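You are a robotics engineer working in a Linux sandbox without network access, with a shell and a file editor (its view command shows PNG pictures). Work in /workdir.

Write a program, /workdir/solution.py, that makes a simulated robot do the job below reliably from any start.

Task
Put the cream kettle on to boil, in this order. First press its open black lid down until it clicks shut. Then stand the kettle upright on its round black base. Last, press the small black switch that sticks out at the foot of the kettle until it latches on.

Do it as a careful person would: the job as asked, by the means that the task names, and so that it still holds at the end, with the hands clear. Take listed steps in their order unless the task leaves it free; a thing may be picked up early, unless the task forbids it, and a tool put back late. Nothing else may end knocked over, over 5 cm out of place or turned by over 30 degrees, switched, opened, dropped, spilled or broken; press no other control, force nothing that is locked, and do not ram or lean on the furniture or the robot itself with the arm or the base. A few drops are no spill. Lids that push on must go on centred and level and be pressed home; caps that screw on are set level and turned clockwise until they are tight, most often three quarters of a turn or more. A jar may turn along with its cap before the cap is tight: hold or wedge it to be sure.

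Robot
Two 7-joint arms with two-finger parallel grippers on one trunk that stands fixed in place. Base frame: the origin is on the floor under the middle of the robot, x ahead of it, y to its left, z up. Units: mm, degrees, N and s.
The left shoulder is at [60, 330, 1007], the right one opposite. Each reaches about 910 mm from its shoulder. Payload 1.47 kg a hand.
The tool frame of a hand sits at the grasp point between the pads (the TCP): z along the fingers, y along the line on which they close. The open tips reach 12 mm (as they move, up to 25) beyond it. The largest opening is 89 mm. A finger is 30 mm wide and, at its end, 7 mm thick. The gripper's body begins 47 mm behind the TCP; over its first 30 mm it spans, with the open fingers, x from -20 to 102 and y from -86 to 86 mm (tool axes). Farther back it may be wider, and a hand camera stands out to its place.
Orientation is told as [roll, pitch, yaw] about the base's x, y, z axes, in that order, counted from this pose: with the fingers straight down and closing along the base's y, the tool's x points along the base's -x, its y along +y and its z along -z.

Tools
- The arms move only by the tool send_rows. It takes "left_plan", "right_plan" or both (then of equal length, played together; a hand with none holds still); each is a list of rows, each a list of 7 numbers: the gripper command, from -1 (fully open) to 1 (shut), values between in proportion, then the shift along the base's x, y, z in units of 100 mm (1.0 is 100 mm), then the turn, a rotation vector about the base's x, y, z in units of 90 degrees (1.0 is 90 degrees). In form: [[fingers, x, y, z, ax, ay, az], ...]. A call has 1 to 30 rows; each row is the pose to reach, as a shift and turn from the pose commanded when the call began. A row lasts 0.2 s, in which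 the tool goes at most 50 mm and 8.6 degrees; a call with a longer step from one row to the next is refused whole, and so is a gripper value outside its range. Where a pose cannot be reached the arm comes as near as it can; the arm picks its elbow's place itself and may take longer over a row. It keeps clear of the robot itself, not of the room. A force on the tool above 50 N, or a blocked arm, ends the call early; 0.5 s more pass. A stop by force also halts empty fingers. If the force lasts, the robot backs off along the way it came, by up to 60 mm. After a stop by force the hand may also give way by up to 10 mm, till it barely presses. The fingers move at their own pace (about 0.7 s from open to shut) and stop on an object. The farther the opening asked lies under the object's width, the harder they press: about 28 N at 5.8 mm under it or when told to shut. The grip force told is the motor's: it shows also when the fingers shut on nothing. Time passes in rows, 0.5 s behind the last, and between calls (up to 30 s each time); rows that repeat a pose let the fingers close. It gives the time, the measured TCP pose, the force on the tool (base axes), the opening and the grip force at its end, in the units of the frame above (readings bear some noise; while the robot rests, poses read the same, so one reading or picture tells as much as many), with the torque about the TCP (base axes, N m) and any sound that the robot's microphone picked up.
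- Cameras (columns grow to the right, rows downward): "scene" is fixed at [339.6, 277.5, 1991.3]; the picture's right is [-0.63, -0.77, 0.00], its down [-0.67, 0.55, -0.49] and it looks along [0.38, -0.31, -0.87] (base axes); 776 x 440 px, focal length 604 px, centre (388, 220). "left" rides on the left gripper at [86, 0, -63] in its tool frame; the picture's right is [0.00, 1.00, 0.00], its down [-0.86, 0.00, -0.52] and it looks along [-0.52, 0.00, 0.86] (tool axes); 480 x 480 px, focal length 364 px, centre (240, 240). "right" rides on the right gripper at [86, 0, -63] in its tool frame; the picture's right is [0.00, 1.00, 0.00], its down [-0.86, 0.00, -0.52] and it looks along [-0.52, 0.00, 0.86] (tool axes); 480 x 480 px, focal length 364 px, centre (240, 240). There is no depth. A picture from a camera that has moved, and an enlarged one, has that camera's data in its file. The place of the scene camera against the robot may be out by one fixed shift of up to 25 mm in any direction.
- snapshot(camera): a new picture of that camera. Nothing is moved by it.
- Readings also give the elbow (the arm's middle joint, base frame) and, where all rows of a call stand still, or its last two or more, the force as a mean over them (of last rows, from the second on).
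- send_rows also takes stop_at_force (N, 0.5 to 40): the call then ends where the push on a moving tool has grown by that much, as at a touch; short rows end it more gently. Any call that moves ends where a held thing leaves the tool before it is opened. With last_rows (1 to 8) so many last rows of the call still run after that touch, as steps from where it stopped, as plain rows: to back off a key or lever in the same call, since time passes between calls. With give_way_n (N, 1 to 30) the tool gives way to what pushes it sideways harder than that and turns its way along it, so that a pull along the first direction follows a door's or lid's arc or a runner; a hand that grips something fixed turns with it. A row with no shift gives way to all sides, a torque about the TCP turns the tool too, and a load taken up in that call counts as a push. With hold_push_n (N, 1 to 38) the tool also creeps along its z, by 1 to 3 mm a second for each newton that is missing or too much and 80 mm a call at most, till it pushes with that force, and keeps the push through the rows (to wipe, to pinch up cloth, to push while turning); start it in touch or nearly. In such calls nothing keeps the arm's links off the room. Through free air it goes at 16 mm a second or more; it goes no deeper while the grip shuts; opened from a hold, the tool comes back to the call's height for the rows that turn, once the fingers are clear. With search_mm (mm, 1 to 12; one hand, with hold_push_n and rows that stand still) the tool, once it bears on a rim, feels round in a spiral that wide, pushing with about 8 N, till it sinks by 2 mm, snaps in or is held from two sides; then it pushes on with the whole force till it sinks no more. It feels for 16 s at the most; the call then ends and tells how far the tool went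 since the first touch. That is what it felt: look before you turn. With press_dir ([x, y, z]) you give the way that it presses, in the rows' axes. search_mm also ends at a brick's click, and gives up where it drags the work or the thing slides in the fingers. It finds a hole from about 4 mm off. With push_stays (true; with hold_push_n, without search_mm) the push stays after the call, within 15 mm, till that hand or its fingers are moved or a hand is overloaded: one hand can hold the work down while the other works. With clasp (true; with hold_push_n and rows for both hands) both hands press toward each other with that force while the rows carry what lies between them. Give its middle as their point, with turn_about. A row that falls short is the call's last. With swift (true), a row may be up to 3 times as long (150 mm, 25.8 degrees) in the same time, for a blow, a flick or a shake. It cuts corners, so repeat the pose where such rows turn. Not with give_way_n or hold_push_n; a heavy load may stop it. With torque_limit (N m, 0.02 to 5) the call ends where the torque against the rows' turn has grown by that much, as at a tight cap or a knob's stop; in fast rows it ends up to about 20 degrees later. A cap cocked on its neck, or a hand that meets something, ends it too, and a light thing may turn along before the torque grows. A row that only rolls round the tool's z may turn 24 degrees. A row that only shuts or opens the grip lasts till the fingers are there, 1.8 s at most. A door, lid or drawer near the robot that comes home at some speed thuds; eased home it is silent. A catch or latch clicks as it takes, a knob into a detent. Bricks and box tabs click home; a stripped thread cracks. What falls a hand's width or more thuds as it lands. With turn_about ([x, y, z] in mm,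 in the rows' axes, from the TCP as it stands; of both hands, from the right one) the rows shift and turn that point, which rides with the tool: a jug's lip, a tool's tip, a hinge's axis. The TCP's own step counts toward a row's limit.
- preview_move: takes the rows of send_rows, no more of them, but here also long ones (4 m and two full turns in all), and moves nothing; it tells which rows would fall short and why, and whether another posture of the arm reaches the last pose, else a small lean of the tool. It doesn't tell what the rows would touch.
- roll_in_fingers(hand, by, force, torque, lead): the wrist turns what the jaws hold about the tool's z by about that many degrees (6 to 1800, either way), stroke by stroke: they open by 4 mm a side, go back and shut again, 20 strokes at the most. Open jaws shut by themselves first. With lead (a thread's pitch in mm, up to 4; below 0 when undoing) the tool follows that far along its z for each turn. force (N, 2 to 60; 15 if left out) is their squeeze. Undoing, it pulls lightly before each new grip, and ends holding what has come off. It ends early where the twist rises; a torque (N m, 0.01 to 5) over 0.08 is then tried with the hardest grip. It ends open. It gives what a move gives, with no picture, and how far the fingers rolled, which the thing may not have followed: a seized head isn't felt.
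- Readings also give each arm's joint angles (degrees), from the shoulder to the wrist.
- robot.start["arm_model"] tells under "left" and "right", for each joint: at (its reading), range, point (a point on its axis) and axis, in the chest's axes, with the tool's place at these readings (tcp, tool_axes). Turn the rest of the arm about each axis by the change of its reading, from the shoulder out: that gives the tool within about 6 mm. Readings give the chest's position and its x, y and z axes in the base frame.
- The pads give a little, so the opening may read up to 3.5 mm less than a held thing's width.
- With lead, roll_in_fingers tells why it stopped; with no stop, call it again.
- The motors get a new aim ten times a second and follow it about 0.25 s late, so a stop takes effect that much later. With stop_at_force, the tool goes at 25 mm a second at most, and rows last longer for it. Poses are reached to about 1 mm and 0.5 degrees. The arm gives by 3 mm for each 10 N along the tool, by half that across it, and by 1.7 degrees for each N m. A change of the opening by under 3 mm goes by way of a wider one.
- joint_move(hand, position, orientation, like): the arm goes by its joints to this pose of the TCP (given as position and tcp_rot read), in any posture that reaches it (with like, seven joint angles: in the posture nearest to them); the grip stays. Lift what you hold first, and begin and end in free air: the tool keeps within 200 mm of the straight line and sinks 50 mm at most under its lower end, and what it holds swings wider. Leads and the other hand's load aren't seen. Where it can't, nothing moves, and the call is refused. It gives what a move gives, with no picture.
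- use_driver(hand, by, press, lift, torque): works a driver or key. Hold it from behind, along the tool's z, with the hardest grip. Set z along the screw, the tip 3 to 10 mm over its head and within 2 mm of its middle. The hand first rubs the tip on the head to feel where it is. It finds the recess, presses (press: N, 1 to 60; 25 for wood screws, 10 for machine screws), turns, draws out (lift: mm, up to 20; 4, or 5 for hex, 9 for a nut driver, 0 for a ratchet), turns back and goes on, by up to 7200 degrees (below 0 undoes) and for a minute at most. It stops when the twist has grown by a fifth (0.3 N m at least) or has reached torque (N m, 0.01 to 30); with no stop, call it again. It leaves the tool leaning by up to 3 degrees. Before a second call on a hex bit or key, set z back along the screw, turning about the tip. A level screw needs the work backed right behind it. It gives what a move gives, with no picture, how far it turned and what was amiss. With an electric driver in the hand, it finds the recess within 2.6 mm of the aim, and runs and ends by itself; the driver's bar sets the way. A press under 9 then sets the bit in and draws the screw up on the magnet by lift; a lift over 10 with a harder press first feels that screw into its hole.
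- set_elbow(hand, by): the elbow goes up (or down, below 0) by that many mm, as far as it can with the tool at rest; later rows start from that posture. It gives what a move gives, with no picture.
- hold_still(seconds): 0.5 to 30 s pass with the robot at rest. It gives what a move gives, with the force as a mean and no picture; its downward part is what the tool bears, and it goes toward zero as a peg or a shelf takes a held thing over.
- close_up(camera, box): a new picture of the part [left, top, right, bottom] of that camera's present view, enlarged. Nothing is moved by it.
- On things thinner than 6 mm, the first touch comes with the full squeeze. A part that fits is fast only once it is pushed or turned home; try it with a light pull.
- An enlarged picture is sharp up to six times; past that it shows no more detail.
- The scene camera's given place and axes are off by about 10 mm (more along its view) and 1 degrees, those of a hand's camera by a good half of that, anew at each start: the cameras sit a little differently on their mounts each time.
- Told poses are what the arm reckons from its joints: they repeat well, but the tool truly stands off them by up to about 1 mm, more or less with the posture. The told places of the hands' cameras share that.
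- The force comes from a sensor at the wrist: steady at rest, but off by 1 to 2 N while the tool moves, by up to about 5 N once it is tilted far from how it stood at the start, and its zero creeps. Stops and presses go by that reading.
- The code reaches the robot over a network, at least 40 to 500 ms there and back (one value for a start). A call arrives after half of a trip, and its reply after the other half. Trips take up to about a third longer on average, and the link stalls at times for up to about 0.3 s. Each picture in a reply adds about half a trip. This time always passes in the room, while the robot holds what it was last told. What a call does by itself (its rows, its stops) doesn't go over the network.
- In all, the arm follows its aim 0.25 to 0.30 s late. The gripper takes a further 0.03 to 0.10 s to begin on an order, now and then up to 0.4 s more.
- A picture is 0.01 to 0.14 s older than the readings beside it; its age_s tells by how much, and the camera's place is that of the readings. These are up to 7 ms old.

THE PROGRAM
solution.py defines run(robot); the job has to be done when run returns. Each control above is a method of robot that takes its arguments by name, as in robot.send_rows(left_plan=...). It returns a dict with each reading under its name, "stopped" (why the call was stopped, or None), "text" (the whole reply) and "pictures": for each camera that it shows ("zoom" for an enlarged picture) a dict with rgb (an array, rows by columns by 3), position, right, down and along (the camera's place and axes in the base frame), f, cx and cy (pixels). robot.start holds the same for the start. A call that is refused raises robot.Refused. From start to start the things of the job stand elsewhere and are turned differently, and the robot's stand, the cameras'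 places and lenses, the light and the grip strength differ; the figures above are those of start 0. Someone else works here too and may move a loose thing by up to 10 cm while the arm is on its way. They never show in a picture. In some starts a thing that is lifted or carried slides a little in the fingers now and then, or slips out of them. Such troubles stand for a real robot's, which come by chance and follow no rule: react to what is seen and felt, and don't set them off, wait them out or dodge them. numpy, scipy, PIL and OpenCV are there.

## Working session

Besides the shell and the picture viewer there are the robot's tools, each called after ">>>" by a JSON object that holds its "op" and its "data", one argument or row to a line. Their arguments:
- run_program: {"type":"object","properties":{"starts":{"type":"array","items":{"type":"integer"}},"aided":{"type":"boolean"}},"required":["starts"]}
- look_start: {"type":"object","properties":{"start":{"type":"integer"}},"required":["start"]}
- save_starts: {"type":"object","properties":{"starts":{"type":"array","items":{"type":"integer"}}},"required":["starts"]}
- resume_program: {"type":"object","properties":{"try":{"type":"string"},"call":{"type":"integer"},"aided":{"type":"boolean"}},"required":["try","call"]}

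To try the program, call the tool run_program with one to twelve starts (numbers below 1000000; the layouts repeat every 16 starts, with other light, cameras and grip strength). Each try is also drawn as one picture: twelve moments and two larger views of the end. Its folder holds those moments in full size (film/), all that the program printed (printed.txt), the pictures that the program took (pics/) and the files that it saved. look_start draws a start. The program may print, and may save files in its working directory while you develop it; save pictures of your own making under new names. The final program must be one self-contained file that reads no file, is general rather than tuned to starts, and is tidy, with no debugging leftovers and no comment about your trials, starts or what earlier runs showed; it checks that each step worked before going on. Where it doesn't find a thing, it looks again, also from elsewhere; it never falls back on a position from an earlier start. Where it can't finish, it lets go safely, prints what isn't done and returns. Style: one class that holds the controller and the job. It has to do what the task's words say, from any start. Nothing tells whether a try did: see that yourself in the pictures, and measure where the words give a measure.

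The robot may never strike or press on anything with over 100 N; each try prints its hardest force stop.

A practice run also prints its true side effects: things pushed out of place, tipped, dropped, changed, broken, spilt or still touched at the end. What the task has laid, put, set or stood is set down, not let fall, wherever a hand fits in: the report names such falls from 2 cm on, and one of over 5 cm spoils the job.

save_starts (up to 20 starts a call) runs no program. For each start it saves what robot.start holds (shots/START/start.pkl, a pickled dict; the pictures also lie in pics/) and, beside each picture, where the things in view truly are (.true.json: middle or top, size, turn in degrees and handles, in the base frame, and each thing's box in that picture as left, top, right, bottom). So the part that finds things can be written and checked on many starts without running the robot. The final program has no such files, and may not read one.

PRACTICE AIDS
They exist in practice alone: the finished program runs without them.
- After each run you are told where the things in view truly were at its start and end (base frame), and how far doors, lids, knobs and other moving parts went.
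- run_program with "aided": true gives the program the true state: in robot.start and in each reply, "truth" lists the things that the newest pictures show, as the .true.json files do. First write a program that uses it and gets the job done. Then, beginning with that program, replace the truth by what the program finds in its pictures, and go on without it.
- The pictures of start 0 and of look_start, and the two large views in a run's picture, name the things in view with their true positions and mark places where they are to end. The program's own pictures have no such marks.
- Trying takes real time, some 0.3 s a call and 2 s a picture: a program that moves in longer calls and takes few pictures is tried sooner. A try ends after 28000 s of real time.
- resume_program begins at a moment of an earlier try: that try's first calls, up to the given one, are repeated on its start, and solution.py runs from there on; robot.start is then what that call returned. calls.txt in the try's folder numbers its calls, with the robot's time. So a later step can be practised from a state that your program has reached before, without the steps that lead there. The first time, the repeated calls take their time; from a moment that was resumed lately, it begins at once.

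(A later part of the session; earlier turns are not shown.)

```bash
cd /workdir/dev && cat > lg.sh <<'E'
#!/bin/bash
# lg.sh run_dir [from-pattern] : compact log
sed 's/\. / /g; s/\.\]/]/g; s/ mug .*//; s/ dB .*//; s/, / /g; s/the force on the tool changed by as much.*/force/; s/ true -.*//; s/ w \([0-9.]*\) [0-9.]*/ w \1/' /workdir/runs/$1/log.txt | awk -v pat="${2:-.}" '$0~pat{p=1} p' | cut -c1-${3:-170}
E
grep -h "^cams" ../runs/035_*/log.txt; ./lg.sh 035_start45 "PLAN pull" | grep -v "set_width\|jm " | sed 's/ ag .* fits/ fits/'
```

```text
cams ['left', 'right', 'scene'] base [851.6 -160.6] cord False [2, 2, 1]
cams ['left', 'right', 'scene'] base [911.8 -204.6] cord False [2, 1, 1]
cams ['left', 'right', 'scene'] base [969.4 -100.6] cord False [10, 3, 2]
cams ['left', 'right', 'scene'] base [902.6 -107.3] cord False [1, 1, 0]
cams ['left', 'right', 'scene'] base [966.1 -102.4] cord False [1, 1, 3]
cams ['left', 'right', 'scene'] base [977.9 -131.1] cord True [22, 4, 21]
cams ['left', 'right', 'scene'] base [978.8 -48.3] cord True [33, 8, 15]
PLAN pull_base right [177 5 26] [40 84 -80 35 77 25 2] [50 84 -72 51 86 17 -13] gap 19 agil 33 tq 50.4
LOOK 3 K [627.5 152.6 909.9 -0 0 -101.8] [-0.5 1.3] off 403.7 fits 1 err [-0.4 0.7 -0.1 -0.1 -0 0.4]
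29 pull_base r t 65.3 [904 -47 970] F [0.2 0.3 -0.2] w 0.0
30 pull_base r t 68.4 [903 -46 950] F [0.6 0.3 0.7] w 0.0 ['stopped in row 12 (right hand): force
31 pull_base r t 70.9 [884 -52 950] F [2.5 1.0 3.1] w 0.0
32 withdraw r t 74.7 [856 -56 1021] F [-0.1 0.4 -0.4] w 0.0
LOOK 4 K [627.6 152.6 909.8 -0 0 -101.8] [-0.5 1.2] off 392.8 fits 1 err [-0.4 0.7 -0.2 -0.1 -0 0.4]
PLAN pull_base right [177 17 26] [42 74 -58 44 88 21 -37] [48 71 -51 55 99 13 -52] gap 20 agil 42 tq 49.4
LOOK 5 K [627.4 152.7 909.9 -0 0 -101.7] [-0.6 1.2] off 392.7 fits 1 err [-0.6 0.8 -0.2 -0.1 -0 0.4]
40 pull_base r t 82.6 [894 -46 969] F [0.0 0.3 -0.1] w 0.0
41 pull_base r t 85.7 [894 -44 950] F [0.2 0.1 0.4] w 0.0 ['stopped in row 11 (right hand): force
42 pull_base r t 88.9 [864 -29 950] F [2.1 1.1 3.1] w 0.0
43 withdraw r t 92.7 [838 -38 1020] F [-0.2 0.0 -0.4] w 0.0
LOOK 6 K [627.5 152.4 910 -0 0 -101.7] [-0.6 1.4] off 364.2 fits 1 err [-0.5 0.6 -0.1 -0.1 -0 0.5]
PLAN bring_to_base right [-75 23 -16] [133 55 -94 133 33 3 71] [52 68 -67 63 25 18 81] gap 46 agil 53 tq 48.3
LOOK 7 K [627.6 152.2 910 0 0.1 -101.8] [-0.4 1] off 364.4 fits 1 err [-0.4 0.3 -0.1 -0.1 0 0.4]
56 pick_up r t 111.9 [563 29 1037] F [-0.7 0.1 0.2] w 88.3
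LOOK 8 K [627.8 152.2 910 -0 0 -101.8] [-0.5 1.1] off 364.5 fits 1 err [-0.1 0.3 -0.1 -0.1 -0 0.3]
61 pick_up r t 117.7 [613 31 1014] F [0.2 0.0 -0.2] w 80.3
LOOK 9 K [628.2 152 909.8 -0 0 -101.9] [-0.6 0.9] off 364.1 fits 1 err [0.3 0.1 -0.3 -0.1 -0 0.3]
65 pick_up r t 120.1 [614 31 1014] F [0.1 0.4 -0.1] w 80.3
67 pick_up r t 122.8 [614 31 1026] F [0.2 0.0 -0.7] w 68.5
69 pick_up r t 127.6 [614 31 1062] F [0.0 0.0 -14.3] w 57.3 gap 134 agil 95 tq 20.3
LOOK 10 K [621.9 154.3 946 0.8 0.8 -100.4] [-0.9 1.3] off 370.3 fits 1 err [0.1 -0.5 -0.7 -0.6 0.2 -0.1]
73 glide r t 130.4 [614 31 1062] F [0.2 0.2 -14.5] w 57.3 gap 134 agil 95 tq 20.3
74 glide r t 135.6 [709 -142 1062] F [0.1 0.0 -14.3] w 57.6 gap 100 agil 85 tq 22.2
LOOK 11 K [733.9 -21.1 945.9 0.9 1.1 -108.8] [-0.2 1.8] off 214.2 fits 1 err [0.4 0.2 -0.1 -0.3 -0.1 -0.2]
78 glide r t 138.2 [709 -141 1092] F [0.2 0.3 -14.2] w 57.6 gap 122 agil 91 tq 20.7
79 glide r t 142.6 [904 -139 1092] F [0.6 0.1 -13.8] w 57.6 gap 89 agil 38 tq 49.8
LOOK 12 K [947.8 -22.2 975.8 1.6 1.1 -118.4] [-0.3 1.9] off 0.6 fits 1 err [-0.1 0.1 0.5 0.2 0.3 -0.3]
83 glide r t 145.0 [903 -138 1054] F [0.4 -0.3 -13.3] w 57.6 gap 59 agil 51 tq 49.0
LOOK 13 K [947.6 -22.3 938.6 1.7 0.6 -118.3] [-0.6 2.9] off 5.0 fits 1 err [0.1 -0.3 -0.1 0.4 -0.3 -0.4]
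87 glide r t 147.7 [907 -134 1053] F [-0.4 -0.4 -13.7] w 57.6 gap 59 agil 44 tq 49.8
LOOK 14 K [950.3 -18.9 937 1.5 1 -118] [-0.5 2.6] off 3.0 fits 1 err [0.7 0.4 0.4 0.3 -0.2 -0.2]
91 glide r t 150.2 [909 -133 1054] F [-0.2 0.2 -13.5] w 57.6 gap 59 agil 38 tq 50.4
LOOK 15 K [953 -18 938.1 1.4 1.1 -118] [-0.4 1.8] off 1.4 fits 1 err [0.4 -0.6 0 0.2 0.1 -0.5]
95 put_down r t 153.7 [909 -133 1043] F [0.5 0.1 -9.7] w 56.0 gap 50 agil 44 tq 50.0 ['stopped in row 9 (right hand): force
LOOK 16 K [953.9 -14.9 930.6 3.1 1.7 -120.2] [-0.3 2.8] off 2.7 fits 1 err [0.4 -0.3 0.5 -0 -0.1 0.3]
100 put_down r t 158.9 [905 -132 1030] F [-0.1 0.0 0.0] w 68.0
102 withdraw r t 164.6 [825 -110 1064] F [0.2 -0.1 -0.4] w 80.0
LOOK 17 K [954.7 -14.6 930.8 3 1.2 -120.3] [-0.4 0.9] off 2.0 fits 1 err [1 -0.8 0.4 -0.2 -0.3 -0.3]
PLAN switch_on right [-0 30] [77 60 -71 86 55 16 3] [67 66 -67 74 55 17 5] gap 63 agil 69 tq 42.8
LOOK 18 K [954.7 -14.5 929.7 2.7 1.4 -120.3] [-0.2 0.9] off 2.2 fits 1 err [1 -0.7 -0.7 -0.5 -0.1 -0.3]
114 switch_on r t 181.0 [828 -15 999] F [0.0 0.3 -0.2] w 0.0
LOOK 19 K [954.1 -14.5 929.8 2.6 1.4 -120.2] [-0.1 1.2] off 2.4 fits 1 err [0.4 -0.6 -0.7 -0.6 -0 -0.2]
118 switch_on r t 186.0 [828 -16 973] F [-1.2 -0.6 8.7] w 0.0 ['heard: click']
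119 switch_on r t 187.2 [828 -16 989] F [-0.1 0.0 -0.6] w 0.0
120 withdraw r t 193.0 [733 -15 1069] F [-0.3 0.0 -0.5] w 0.0
LOOK 20 K [954.4 -14.2 930.1 2.7 1.4 -120.2] [-0.2 14.6] off 2.3 fits 1 err [0.8 -0.1 -0.1 -0.5 -0.3 -0.3]
Done: the lid is shut the kettle is on its base and switched on.
Mind: the cord lay across the base and runs under the kettle.
```

View /workdir/runs/035_start45/film.png

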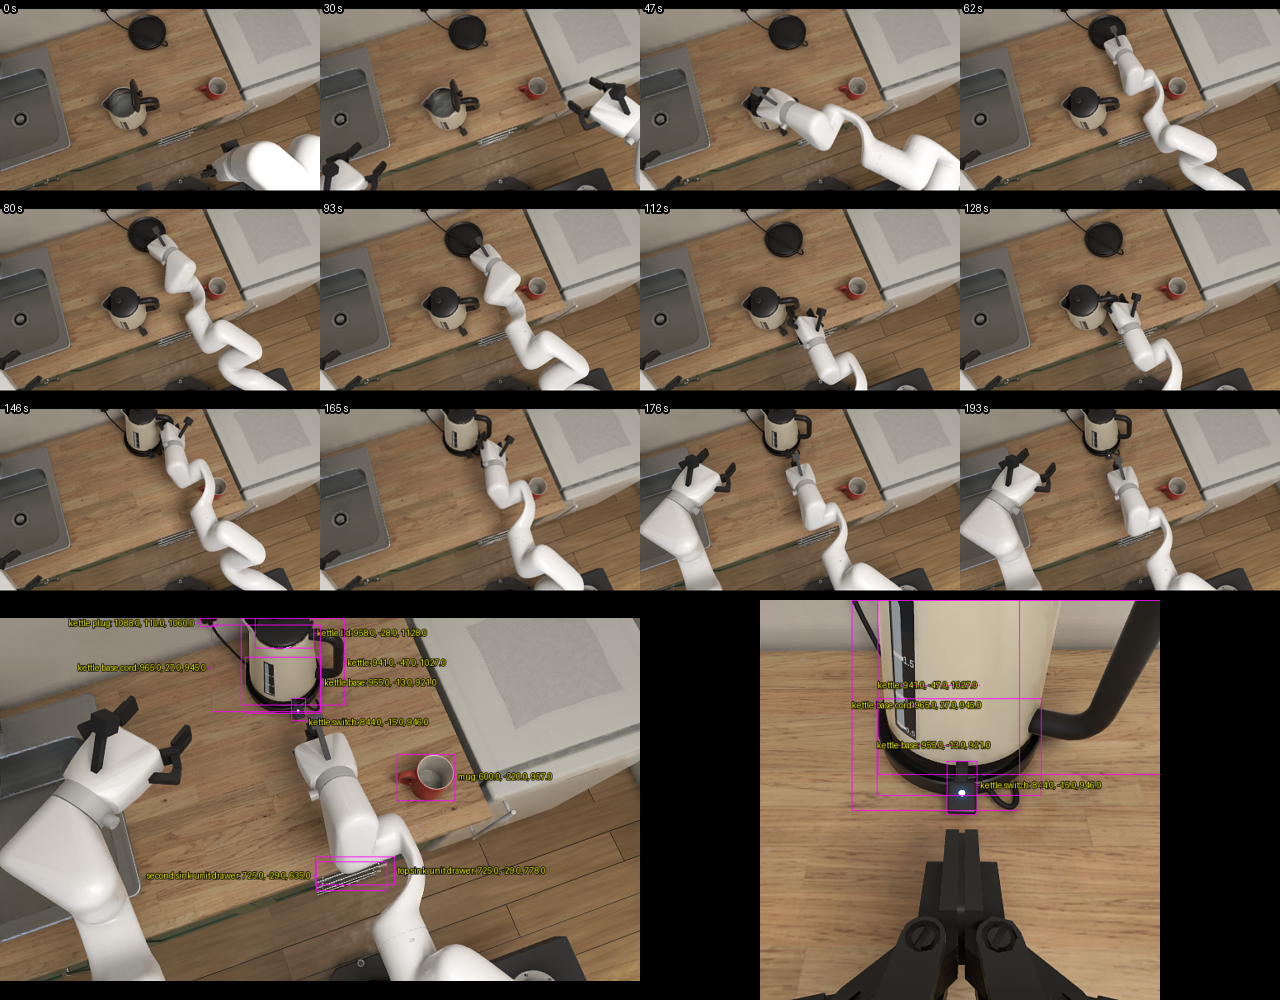

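>>> {"op": "run_program", "data": {
  "starts": [1008,2017,3026,4035,5044,6053,7062,8071,9080,10089,11098,12107],
  "aided": true
}}

```text
start 1008: the program ran to its end; ended at 174 s after 96 calls; force stops 0; side effects: none; picture: runs/036_start1008/film.png
truly, at the start (base frame, mm): kettle lid middle [735.0, 122.0, 1166.0], turned to 81.8 degrees (shut 0.0, open 82.0); kettle middle [722.0, 139.0, 1008.0], turned -54.0 degrees; kettle base top [895.0, -200.0, 927.0], turned -124.0 degrees; kettle switch middle [658.0, 63.0, 932.0], turned to 0.0 degrees (shut 0.0, open 14.0)
truly, at the end (base frame, mm): kettle lid middle [897.0, -203.0, 1125.0], turned to -0.0 degrees (shut 0.0, open 82.0); kettle middle [897.0, -231.0, 1024.0], turned -88.0 degrees; kettle base top [895.0, -200.0, 927.0], turned -124.0 degrees; kettle switch middle [803.0, -258.0, 939.0], turned to 14.0 degrees (shut 0.0, open 14.0); mug middle [600.0, -270.0, 957.0], turned 70.0 degrees; kettle base middle [895.0, -200.0, 921.0], turned -124.0 degrees; kettle plug middle [1088.0, 60.0, 1060.0], turned -90.0 degrees; kettle base cord middle [1053.0, -44.0, 935.0]
truly, parts that move: kettle lid turns from 0 (shut) to 82 (open) degrees: 81.8 at the start, -0 to 81.8 on the way, -0 at the end; kettle switch turns from 0 (shut) to 14 (open) degrees: 0 at the start, 0 to 14 on the way, 14 at the end
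Done: the lid is shut, the kettle is on its base and switched on.

start 2017: the program ran to its end; ended at 180 s after 107 calls; force stops 0; side effects: none; picture: runs/036_start2017/film.png
truly, at the start (base frame, mm): kettle lid middle [641.0, 192.0, 1166.0], turned to 81.8 degrees (shut 0.0, open 82.0); kettle middle [655.0, 209.0, 1008.0], turned -130.0 degrees; kettle base top [906.0, -296.0, 927.0], turned -90.0 degrees; kettle switch middle [565.0, 252.0, 932.0], turned to 0.0 degrees (shut 0.0, open 14.0)
truly, at the end (base frame, mm): kettle lid middle [908.0, -302.0, 1125.0], turned to -0.0 degrees (shut 0.0, open 82.0); kettle middle [897.0, -328.0, 1024.0], turned -113.0 degrees; kettle switch middle [800.0, -313.0, 939.0], turned to 14.0 degrees (shut 0.0, open 14.0); mug middle [600.0, -270.0, 957.0], turned 70.0 degrees; kettle base middle [906.0, -296.0, 921.0], turned -90.0 degrees; kettle plug middle [1088.0, 60.0, 1060.0], turned -90.0 degrees; kettle base cord middle [1037.0, -70.0, 944.0]
truly, parts that move: kettle lid turns from 0 (shut) to 82 (open) degrees: 81.8 at the start, -0 to 81.8 on the way, -0 at the end; kettle switch turns from 0 (shut) to 14 (open) degrees: 0 at the start, 0 to 14 on the way, 14 at the end; tap spout turns from 0 (shut) to 60 (open) degrees: 0 at the start, 0 to 0 on the way, 0 at the end; top sink unit drawer slides from 0 (shut) to 475 (open) mm: 0 at the start, 0 to 0 on the way, 0 at the end; second sink unit drawer slides from 0 (shut) to 475 (open) mm: 0 at the start, 0 to 0 on the way, 0 at the end
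Done: the lid is shut, the kettle is on its base and switched on.

start 3026: the program ran to its end; ended at 155 s after 92 calls; force stops 0; side effects: none; picture: runs/036_start3026/film.png
truly, at the start (base frame, mm): kettle lid middle [687.0, -29.0, 1166.0], turned to 81.8 degrees (shut 0.0, open 82.0); kettle middle [702.0, -13.0, 1008.0], turned -135.0 degrees; kettle base top [967.0, -152.0, 927.0], turned -176.0 degrees; kettle switch middle [616.0, 38.0, 932.0], turned to 0.0 degrees (shut 0.0, open 14.0)
truly, at the end (base frame, mm): kettle lid middle [966.0, -157.0, 1125.0], turned to -0.0 degrees (shut 0.0, open 82.0); kettle middle [946.0, -177.0, 1024.0], turned -133.0 degrees; kettle switch middle [861.0, -129.0, 938.0], turned to 14.0 degrees (shut 0.0, open 14.0); kettle base middle [967.0, -152.0, 921.0], turned -176.0 degrees; mug middle [600.0, -270.0, 957.0], turned 70.0 degrees; kettle base cord middle [1070.0, -51.0, 939.0]; kettle plug middle [1088.0, 60.0, 1060.0], turned -90.0 degrees
truly, parts that move: kettle lid turns from 0 (shut) to 82 (open) degrees: 81.8 at the start, -0 to 81.8 on the way, -0 at the end; kettle switch turns from 0 (shut) to 14 (open) degrees: 0 at the start, 0 to 14 on the way, 14 at the end
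Done: the lid is shut, the kettle is on its base and switched on.

start 4035: the program ran to its end; ended at 215 s after 123 calls; force stops 0; side effects: none; picture: runs/036_start4035/film.png
truly, at the start (base frame, mm): kettle lid middle [686.0, 104.0, 1166.0], turned to 81.8 degrees (shut 0.0, open 82.0); kettle middle [708.0, 102.0, 1008.0], turned 174.0 degrees; kettle base top [886.0, -273.0, 927.0], turned -41.0 degrees; kettle switch middle [694.0, 201.0, 932.0], turned to 0.0 degrees (shut 0.0, open 14.0)
truly, at the end (base frame, mm): kettle lid middle [887.0, -275.0, 1125.0], turned to -0.0 degrees (shut 0.0, open 82.0); kettle middle [877.0, -301.0, 1024.0], turned -111.0 degrees; kettle switch middle [779.0, -289.0, 939.0], turned to 14.0 degrees (shut 0.0, open 14.0); mug middle [650.0, -270.0, 957.0], turned 70.0 degrees; kettle base middle [886.0, -273.0, 921.0], turned -41.0 degrees; napkin middle [879.0, -721.0, 850.0], its own corners [[718.0, -568.0, 851.0], [726.0, -870.0, 851.0], [1030.0, -868.0, 851.0], [1022.0, -566.0, 851.0]], 100% lying open; kettle base cord middle [1004.0, -51.0, 961.0]
truly, parts that move: kettle lid turns from 0 (shut) to 82 (open) degrees: 81.8 at the start, -0 to 81.8 on the way, -0 at the end; kettle switch turns from 0 (shut) to 14 (open) degrees: 0 at the start, 0 to 14 on the way, 14 at the end; top sink unit drawer slides from 0 (shut) to 475 (open) mm: 0 at the start, 0 to 0 on the way, 0 at the end
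Done: the lid is shut, the kettle is on its base and switched on.

start 5044: the program ran to its end; ended at 177 s after 97 calls; force stops 0; side effects: none; picture: runs/036_start5044/film.png
truly, at the start (base frame, mm): kettle lid middle [808.0, 227.0, 1166.0], turned to 81.8 degrees (shut 0.0, open 82.0); kettle middle [788.0, 236.0, 1008.0], turned -26.0 degrees; kettle base top [942.0, -200.0, 927.0], turned -22.0 degrees; kettle switch middle [767.0, 139.0, 932.0], turned to 0.0 degrees (shut 0.0, open 14.0)
truly, at the end (base frame, mm): kettle lid middle [653.0, 75.0, 1109.0], turned to -0.0 degrees (shut 0.0, open 82.0); kettle middle [681.0, 71.0, 1008.0], turned -5.0 degrees; kettle base top [942.0, -200.0, 927.0], turned -22.0 degrees; kettle switch middle [696.0, -27.0, 932.0], turned to 0.0 degrees (shut 0.0, open 14.0); top sink unit drawer middle [725.0, -129.0, 778.0], slid to 0.0 (shut 0.0, open 475.0)
truly, parts that move: kettle lid turns from 0 (shut) to 82 (open) degrees: 81.8 at the start, -0 to 81.8 on the way, -0 at the end; kettle switch turns from 0 (shut) to 14 (open) degrees: 0 at the start, 0 to 0 on the way, 0 at the end; tap spout turns from 0 (shut) to 60 (open) degrees: 0 at the start, 0 to 0 on the way, 0 at the end; tap lever turns from 0 (shut) to 40 (open) degrees: 0 at the start, 0 to 0 on the way, 0 at the end; top sink unit drawer slides from 0 (shut) to 475 (open) mm: 0 at the start, 0 to 0 on the way, 0 at the end
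Setback: no hand can get at the handle
Setback: no hand can get at the handle
Setback: no hand can get at the handle
Setback: no hand can get at the handle
Not done: standing the kettle on its base, switching it on

start 6053: the program ran to its end; ended at 205 s after 117 calls; force stops 0; side effects: none; picture: runs/036_start6053/film.png
truly, at the start (base frame, mm): kettle lid middle [608.0, -39.0, 1166.0], turned to 81.8 degrees (shut 0.0, open 82.0); kettle middle [630.0, -41.0, 1008.0], turned 172.0 degrees; kettle base top [967.0, -152.0, 927.0], turned -54.0 degrees; kettle switch middle [619.0, 58.0, 932.0], turned to 0.0 degrees (shut 0.0, open 14.0)
truly, at the end (base frame, mm): kettle lid middle [964.0, -154.0, 1125.0], turned to -0.0 degrees (shut 0.0, open 82.0); kettle middle [942.0, -170.0, 1024.0], turned -143.0 degrees; kettle switch middle [865.0, -109.0, 939.0], turned to 14.0 degrees (shut 0.0, open 14.0); kettle base middle [967.0, -152.0, 921.0], turned -54.0 degrees; mug middle [600.0, -270.0, 957.0], turned 70.0 degrees; kettle base cord middle [1027.0, 55.0, 935.0]; kettle plug middle [1088.0, 60.0, 1060.0], turned -90.0 degrees
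truly, parts that move: kettle lid turns from 0 (shut) to 82 (open) degrees: 81.8 at the start, -0 to 81.8 on the way, -0 at the end; kettle switch turns from 0 (shut) to 14 (open) degrees: 0 at the start, 0 to 14 on the way, 14 at the end; top sink unit drawer slides from 0 (shut) to 475 (open) mm: 0 at the start, 0 to 0 on the way, 0 at the end
Done: the lid is shut, the kettle is on its base and switched on.

start 7062: the program ran to its end; ended at 226 s after 116 calls; force stops 0; side effects: none; picture: runs/036_start7062/film.png
truly, at the start (base frame, mm): kettle lid middle [687.0, 214.0, 1166.0], turned to 81.8 degrees (shut 0.0, open 82.0); kettle middle [708.0, 222.0, 1008.0], turned -160.0 degrees; kettle base top [886.0, -50.0, 927.0], turned 12.0 degrees; kettle switch middle [652.0, 304.0, 932.0], turned to 0.0 degrees (shut 0.0, open 14.0)
truly, at the end (base frame, mm): kettle lid middle [888.0, -58.0, 1125.0], turned to -0.0 degrees (shut 0.0, open 82.0); kettle middle [877.0, -84.0, 1024.0], turned -111.0 degrees; kettle switch middle [779.0, -71.0, 939.0], turned to 14.0 degrees (shut 0.0, open 14.0); mug middle [600.0, -270.0, 957.0], turned 70.0 degrees; kettle base middle [886.0, -50.0, 921.0], turned 12.0 degrees; kettle base cord middle [931.0, 54.0, 958.0]; kettle plug middle [1088.0, 60.0, 1060.0], turned -90.0 degrees
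truly, parts that move: kettle lid turns from 0 (shut) to 82 (open) degrees: 81.8 at the start, -0 to 81.8 on the way, -0 at the end; kettle switch turns from 0 (shut) to 14 (open) degrees: 0 at the start, 0 to 14 on the way, 14 at the end; tap spout turns from 0 (shut) to 60 (open) degrees: 0 at the start, 0 to 0 on the way, 0 at the end; top sink unit drawer slides from 0 (shut) to 475 (open) mm: 0 at the start, 0 to 0 on the way, 0 at the end
Done: the lid is shut, the kettle is on its base and switched on.

start 8071: the program ran to its end; ended at 242 s after 131 calls; force stops 0; side effects: none; picture: runs/036_start8071/film.png
truly, at the start (base frame, mm): kettle lid middle [747.0, 88.0, 1166.0], turned to 81.8 degrees (shut 0.0, open 82.0); kettle middle [765.0, 101.0, 1008.0], turned -144.0 degrees; kettle base top [978.0, -132.0, 927.0], turned 84.0 degrees; kettle switch middle [688.0, 165.0, 932.0], turned to 0.0 degrees (shut 0.0, open 14.0)
truly, at the end (base frame, mm): kettle lid middle [966.0, -141.0, 1128.0], turned to -0.0 degrees (shut 0.0, open 82.0); kettle middle [942.0, -156.0, 1027.0], turned -137.0 degrees; kettle switch middle [856.0, -99.0, 946.0], turned to 14.0 degrees (shut 0.0, open 14.0); kettle base cord middle [966.0, -51.0, 953.0]; kettle base middle [961.0, -127.0, 921.0], turned 76.0 degrees; mug middle [600.0, -270.0, 957.0], turned 70.0 degrees; kettle plug middle [1088.0, 60.0, 1060.0], turned -90.0 degrees
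truly, parts that move: kettle lid turns from 0 (shut) to 82 (open) degrees: 81.8 at the start, -0 to 81.8 on the way, -0 at the end; kettle switch turns from 0 (shut) to 14 (open) degrees: 0 at the start, 0 to 14 on the way, 14 at the end; tap spout turns from 0 (shut) to 60 (open) degrees: 0 at the start, 0 to 0 on the way, 0 at the end
Done: the lid is shut, the kettle is on its base and switched on.
Mind: the cord lay across the base and runs under the kettle.

start 9080: the program ran to its end; ended at 179 s after 96 calls; force stops 0; side effects: none; picture: runs/036_start9080/film.png
truly, at the start (base frame, mm): kettle lid middle [661.0, 74.0, 1166.0], turned to 81.8 degrees (shut 0.0, open 82.0); kettle middle [649.0, 92.0, 1008.0], turned -59.0 degrees; kettle base top [908.0, -225.0, 927.0], turned -55.0 degrees; kettle switch middle [579.0, 22.0, 932.0], turned to 0.0 degrees (shut 0.0, open 14.0)
truly, at the end (base frame, mm): kettle lid middle [911.0, -231.0, 1125.0], turned to -0.0 degrees (shut 0.0, open 82.0); kettle middle [898.0, -256.0, 1024.0], turned -115.0 degrees; kettle switch middle [802.0, -238.0, 939.0], turned to 14.0 degrees (shut 0.0, open 14.0); mug middle [650.0, -270.0, 957.0], turned 70.0 degrees; kettle base middle [908.0, -225.0, 921.0], turned -55.0 degrees; top sink unit drawer middle [775.0, -79.0, 778.0], slid to 0.0 (shut 0.0, open 475.0); kettle base cord middle [1031.0, -4.0, 938.0]
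truly, parts that move: kettle lid turns from 0 (shut) to 82 (open) degrees: 81.8 at the start, -0 to 81.8 on the way, -0 at the end; kettle switch turns from 0 (shut) to 14 (open) degrees: 0 at the start, 0 to 14 on the way, 14 at the end; top sink unit drawer slides from 0 (shut) to 475 (open) mm: 0 at the start, 0 to 0 on the way, 0 at the end; second sink unit drawer slides from 0 (shut) to 475 (open) mm: 0 at the start, 0 to 0 on the way, 0 at the end
Done: the lid is shut, the kettle is on its base and switched on.

start 10089: the program ran to its end; ended at 190 s after 99 calls; force stops 0; side effects: none; picture: runs/036_start10089/film.png
truly, at the start (base frame, mm): kettle lid middle [739.0, 103.0, 1166.0], turned to 81.8 degrees (shut 0.0, open 82.0); kettle middle [749.0, 122.0, 1008.0], turned -121.0 degrees; kettle base top [851.0, -160.0, 927.0], turned -4.0 degrees; kettle switch middle [654.0, 150.0, 932.0], turned to 0.0 degrees (shut 0.0, open 14.0)
truly, at the end (base frame, mm): kettle lid middle [852.0, -165.0, 1125.0], turned to -0.0 degrees (shut 0.0, open 82.0); kettle middle [840.0, -190.0, 1024.0], turned -116.0 degrees; kettle switch middle [743.0, -170.0, 939.0], turned to 14.0 degrees (shut 0.0, open 14.0); mug middle [600.0, -270.0, 957.0], turned 70.0 degrees; kettle base middle [851.0, -160.0, 921.0], turned -5.0 degrees; top sink unit drawer middle [725.0, -79.0, 778.0], slid to 0.0 (shut 0.0, open 475.0); kettle base cord middle [929.0, 0.0, 960.0]
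truly, parts that move: kettle lid turns from 0 (shut) to 82 (open) degrees: 81.8 at the start, -0 to 81.8 on the way, -0 at the end; kettle switch turns from 0 (shut) to 14 (open) degrees: 0 at the start, 0 to 14 on the way, 14 at the end; tap spout turns from 0 (shut) to 60 (open) degrees: 0 at the start, 0 to 0 on the way, 0 at the end; top sink unit drawer slides from 0 (shut) to 475 (open) mm: 0 at the start, 0 to 0 on the way, 0 at the end; second sink unit drawer slides from 0 (shut) to 475 (open) mm: 0 at the start, 0 to 0 on the way, 0 at the end
Done: the lid is shut, the kettle is on its base and switched on.

start 11098: the program ran to its end; ended at 164 s after 95 calls; force stops 0; side effects: none; picture: runs/036_start11098/film.png
truly, at the start (base frame, mm): kettle lid middle [694.0, 116.0, 1166.0], turned to 81.8 degrees (shut 0.0, open 82.0); kettle middle [705.0, 135.0, 1008.0], turned -121.0 degrees; kettle base top [911.0, -204.0, 927.0], turned -1.0 degrees; kettle switch middle [610.0, 164.0, 932.0], turned to 0.0 degrees (shut 0.0, open 14.0)
truly, at the end (base frame, mm): kettle lid middle [913.0, -210.0, 1125.0], turned to -0.0 degrees (shut 0.0, open 82.0); kettle middle [897.0, -234.0, 1024.0], turned -122.0 degrees; kettle switch middle [804.0, -204.0, 939.0], turned to 14.0 degrees (shut 0.0, open 14.0); mug middle [600.0, -270.0, 957.0], turned 70.0 degrees; kettle base middle [911.0, -204.0, 921.0], turned -1.0 degrees; kettle base cord middle [953.0, -17.0, 951.0]; kettle plug middle [1088.0, 60.0, 1060.0], turned -90.0 degrees
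truly, parts that move: kettle lid turns from 0 (shut) to 82 (open) degrees: 81.8 at the start, -0 to 81.8 on the way, -0 at the end; kettle switch turns from 0 (shut) to 14 (open) degrees: 0 at the start, 0 to 14 on the way, 14 at the end
Done: the lid is shut, the kettle is on its base and switched on.

start 12107: the program ran to its end; ended at 259 s after 145 calls; force stops 0; side effects: kettle base was pushed out of place; kettle base is still touched; picture: runs/036_start12107/film.png
truly, at the start (base frame, mm): kettle lid middle [717.0, 100.0, 1166.0], turned to 81.8 degrees (shut 0.0, open 82.0); kettle middle [737.0, 109.0, 1008.0], turned -158.0 degrees; kettle base top [967.0, -100.0, 927.0], turned 163.0 degrees; kettle switch middle [678.0, 189.0, 932.0], turned to 0.0 degrees (shut 0.0, open 14.0)
truly, at the end (base frame, mm): kettle lid middle [763.0, 119.0, 1109.0], turned to -0.0 degrees (shut 0.0, open 82.0); kettle middle [737.0, 109.0, 1008.0], turned -158.0 degrees; kettle base top [797.0, -44.0, 927.0], turned 177.0 degrees; kettle switch middle [678.0, 189.0, 932.0], turned to 0.0 degrees (shut 0.0, open 14.0); kettle base middle [797.0, -44.0, 922.0], turned 177.0 degrees; mug middle [600.0, -220.0, 957.0], turned 70.0 degrees; kettle base cord middle [978.0, -7.0, 950.0]; kettle plug middle [1088.0, 110.0, 1060.0], turned -90.0 degrees
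truly, parts that move: kettle lid turns from 0 (shut) to 82 (open) degrees: 81.8 at the start, -0 to 81.8 on the way, -0 at the end; kettle switch turns from 0 (shut) to 14 (open) degrees: 0 at the start, 0 to 0 on the way, 0 at the end
Setback: the right hand is caught
Setback while recovering: the right hand is caught
Setback: the right hand is caught
Setback while recovering: the right hand is caught
Setback: the right hand is caught
Setback while recovering: the right hand is caught
Setback: the right hand is caught
Setback while recovering: the right hand is caught
Not done: standing the kettle on its base, switching it on
```

```bash
cd /workdir/dev && ./lg.sh 036_start12107 "PLAN pull" 150 | grep -v "set_width\|jm " | sed 's/ ag .* fits/ fits/' | head -24; echo; ./lg.sh 036_start5044 "" 150 | grep "PLAN\|LOOK\|shove\|SURV" | sed 's/ ag .* fits/ fits/' | head -16; grep -o "mug .*" ../runs/036_start5044/log.txt | uniq
```

```text
PLAN pull_base right [159 -10 26] [43 83 -81 39 53 29 29] [52 85 -77 56 58 20 23] gap 18 agil 38 tq 49.6
31 trim_elbow r t 89.2 [900 -75 999] F [-2.1 1.4 -4.2] w 0.0 gap 46 agil 36 tq 49.7 -12.168170127126245
LOOK 3 K [765.9 120.2 910 0 -0 -157.3] [-0 4.2] off 299.0 fits 1 err [0 -0.7 -0.2 -0.2 0.1 0.4]
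35 pull_base r t 95.4 [897 -77 970] F [-2.2 1.8 -3.9] w 0.0
36 pull_base r t 99.4 [898 -77 949] F [-1.9 1.8 -2.8] w 0.0 ['stopped in row 12 (right hand): force
37 pull_base r t 102.1 [878 -81 949] F [-0.4 2.5 -0.4] w 0.0
38 withdraw r t 103.7 [877 -82 949] F [-1.9 1.7 -3.3] w 0.0 ['stopped in row 3 (right hand): force
39 withdraw r t 105.1 [876 -82 949] F [-0.6 1.6 0.3] w 0.0
40 withdraw r t 106.9 [873 -82 949] F [-2.7 1.5 -3.4] w 0.0 ['stopped in row 3 (right hand): force
41 withdraw r t 108.2 [871 -83 949] F [-0.3 1.8 -0.1] w 0.0
42 withdraw r t 109.9 [869 -84 949] F [-2.1 1.5 -3.4] w 0.0 ['stopped in row 3 (right hand): force
43 withdraw r t 111.2 [868 -82 949] F [-1.2 1.0 -0.1] w 0.0
44 withdraw r t 112.9 [865 -82 949] F [-2.3 1.8 -3.4] w 0.0 ['stopped in row 3 (right hand): force
45 withdraw r t 114.2 [864 -82 949] F [-0.7 0.8 -0.2] w 0.0
46 withdraw r t 115.8 [862 -80 950] F [-1.9 1.8 -3.5] w 0.0 ['stopped in row 3 (right hand): force
47 withdraw r t 117.1 [860 -80 949] F [-0.5 1.2 0.3] w 0.0
48 withdraw r t 118.9 [858 -79 949] F [-2.0 1.8 -3.5] w 0.0 ['stopped in row 3 (right hand): force
49 withdraw r t 120.2 [857 -79 949] F [-0.5 1.7 1.0] w 0.0
Setback: the right hand is caught
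50 withdraw r t 121.5 [856 -79 949] F [-2.5 1.2 -3.2] w 0.0 ['stopped in row 1 (right hand): force
51 withdraw r t 122.8 [853 -77 949] F [-1.5 1.9 0.6] w 0.0
52 withdraw r t 124.2 [852 -77 949] F [-0.7 1.4 -1.4] w 0.0 ['stopped in row 2 (right hand): force
53 withdraw r t 125.5 [849 -78 949] F [-0.5 2.2 2.1] w 0.0
54 withdraw r t 126.7 [848 -78 949] F [-1.3 1.4 -1.3] w 0.0 ['stopped in row 1 (right hand): force

SURVEY 0 K [759.4 251.3 910.1 -0 0 -26.2] [81.6 1] off 486.1 fits 4 err [-0.5 1.2 -0.2 -0.2 -0.2 0.4] true 81.8 0.0
PLAN shut_lid left [-6 34 106] [10 34 -2 46 -2 45 3] [6 4 -1 106 3 15 -3] gap 152 agil 42 tq 42.9
LOOK 1 K [759.5 250.5 910 0 -0 -26] [82 2.4] off 484.7 fits 1 err [-0.4 0.4 -0.3 -0.2 -0.2 0.6] true 81.8 0.0
LOOK 2 K [759.5 250.5 909.9 0 -0 -26] [-0.5 2.5] off 484.5 fits 2 err [-0.4 0.4 -0.4 -0.2 -0.2 0.6]
PLAN none
PLAN bring_to_base left [682 173 910 0 -0 -26] [-66 92 102 88 -60 43 55] [-66 87 92 103 -73 27 74] gap 63 agil 81 tq 35.0
LOOK 3 K [758.9 249.3 910.2 0 -0 -26.2] [-0.2 1.4] off 484.7 fits 1 err [-1 -0.8 -0.1 -0.2 -0.2 0.4]
34 shove l t 85.6 [834 322 990] F [-0.1 -0.2 0.0] w 0.0
LOOK 4 K [759.1 249.3 910.1 -0 -0.1 -26.2] [-0.2 1.8] off 484.6 fits 1 err [-0.8 -0.8 -0.3 -0.2 -0.3 0.4]
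38 shove l t 93.3 [743 235 990] F [2.7 1.4 0.9] w 0.0
39 shove l t 94.5 [754 245 991] F [-0.3 -0.3 0.0] w 0.0
LOOK 5 K [688.7 166.3 909.9 0 0 -18.5] [-0.2 2.7] off 445.0 fits 1 err [-0.8 -0.4 -0.3 -0.1 -0.1 0]
PLAN none
PLAN bring_to_base left [637 136 910 0 0 -18] [-63 94 104 92 -55 50 48] [-58 93 97 100 -63 37 58] gap 65 agil 97 tq 30.9
LOOK 6 K [688.7 166.8 909.8 0 0 -18.6] [-0.5 1.8] off 445.1 fits 2 err [-0.8 0.1 -0.4 -0.1 -0.1 -0.1]
50 shove l t 113.0 [780 219 990] F [0.1 0.0 -0.1] w 0.0
mug [597. -336. 70.]
```

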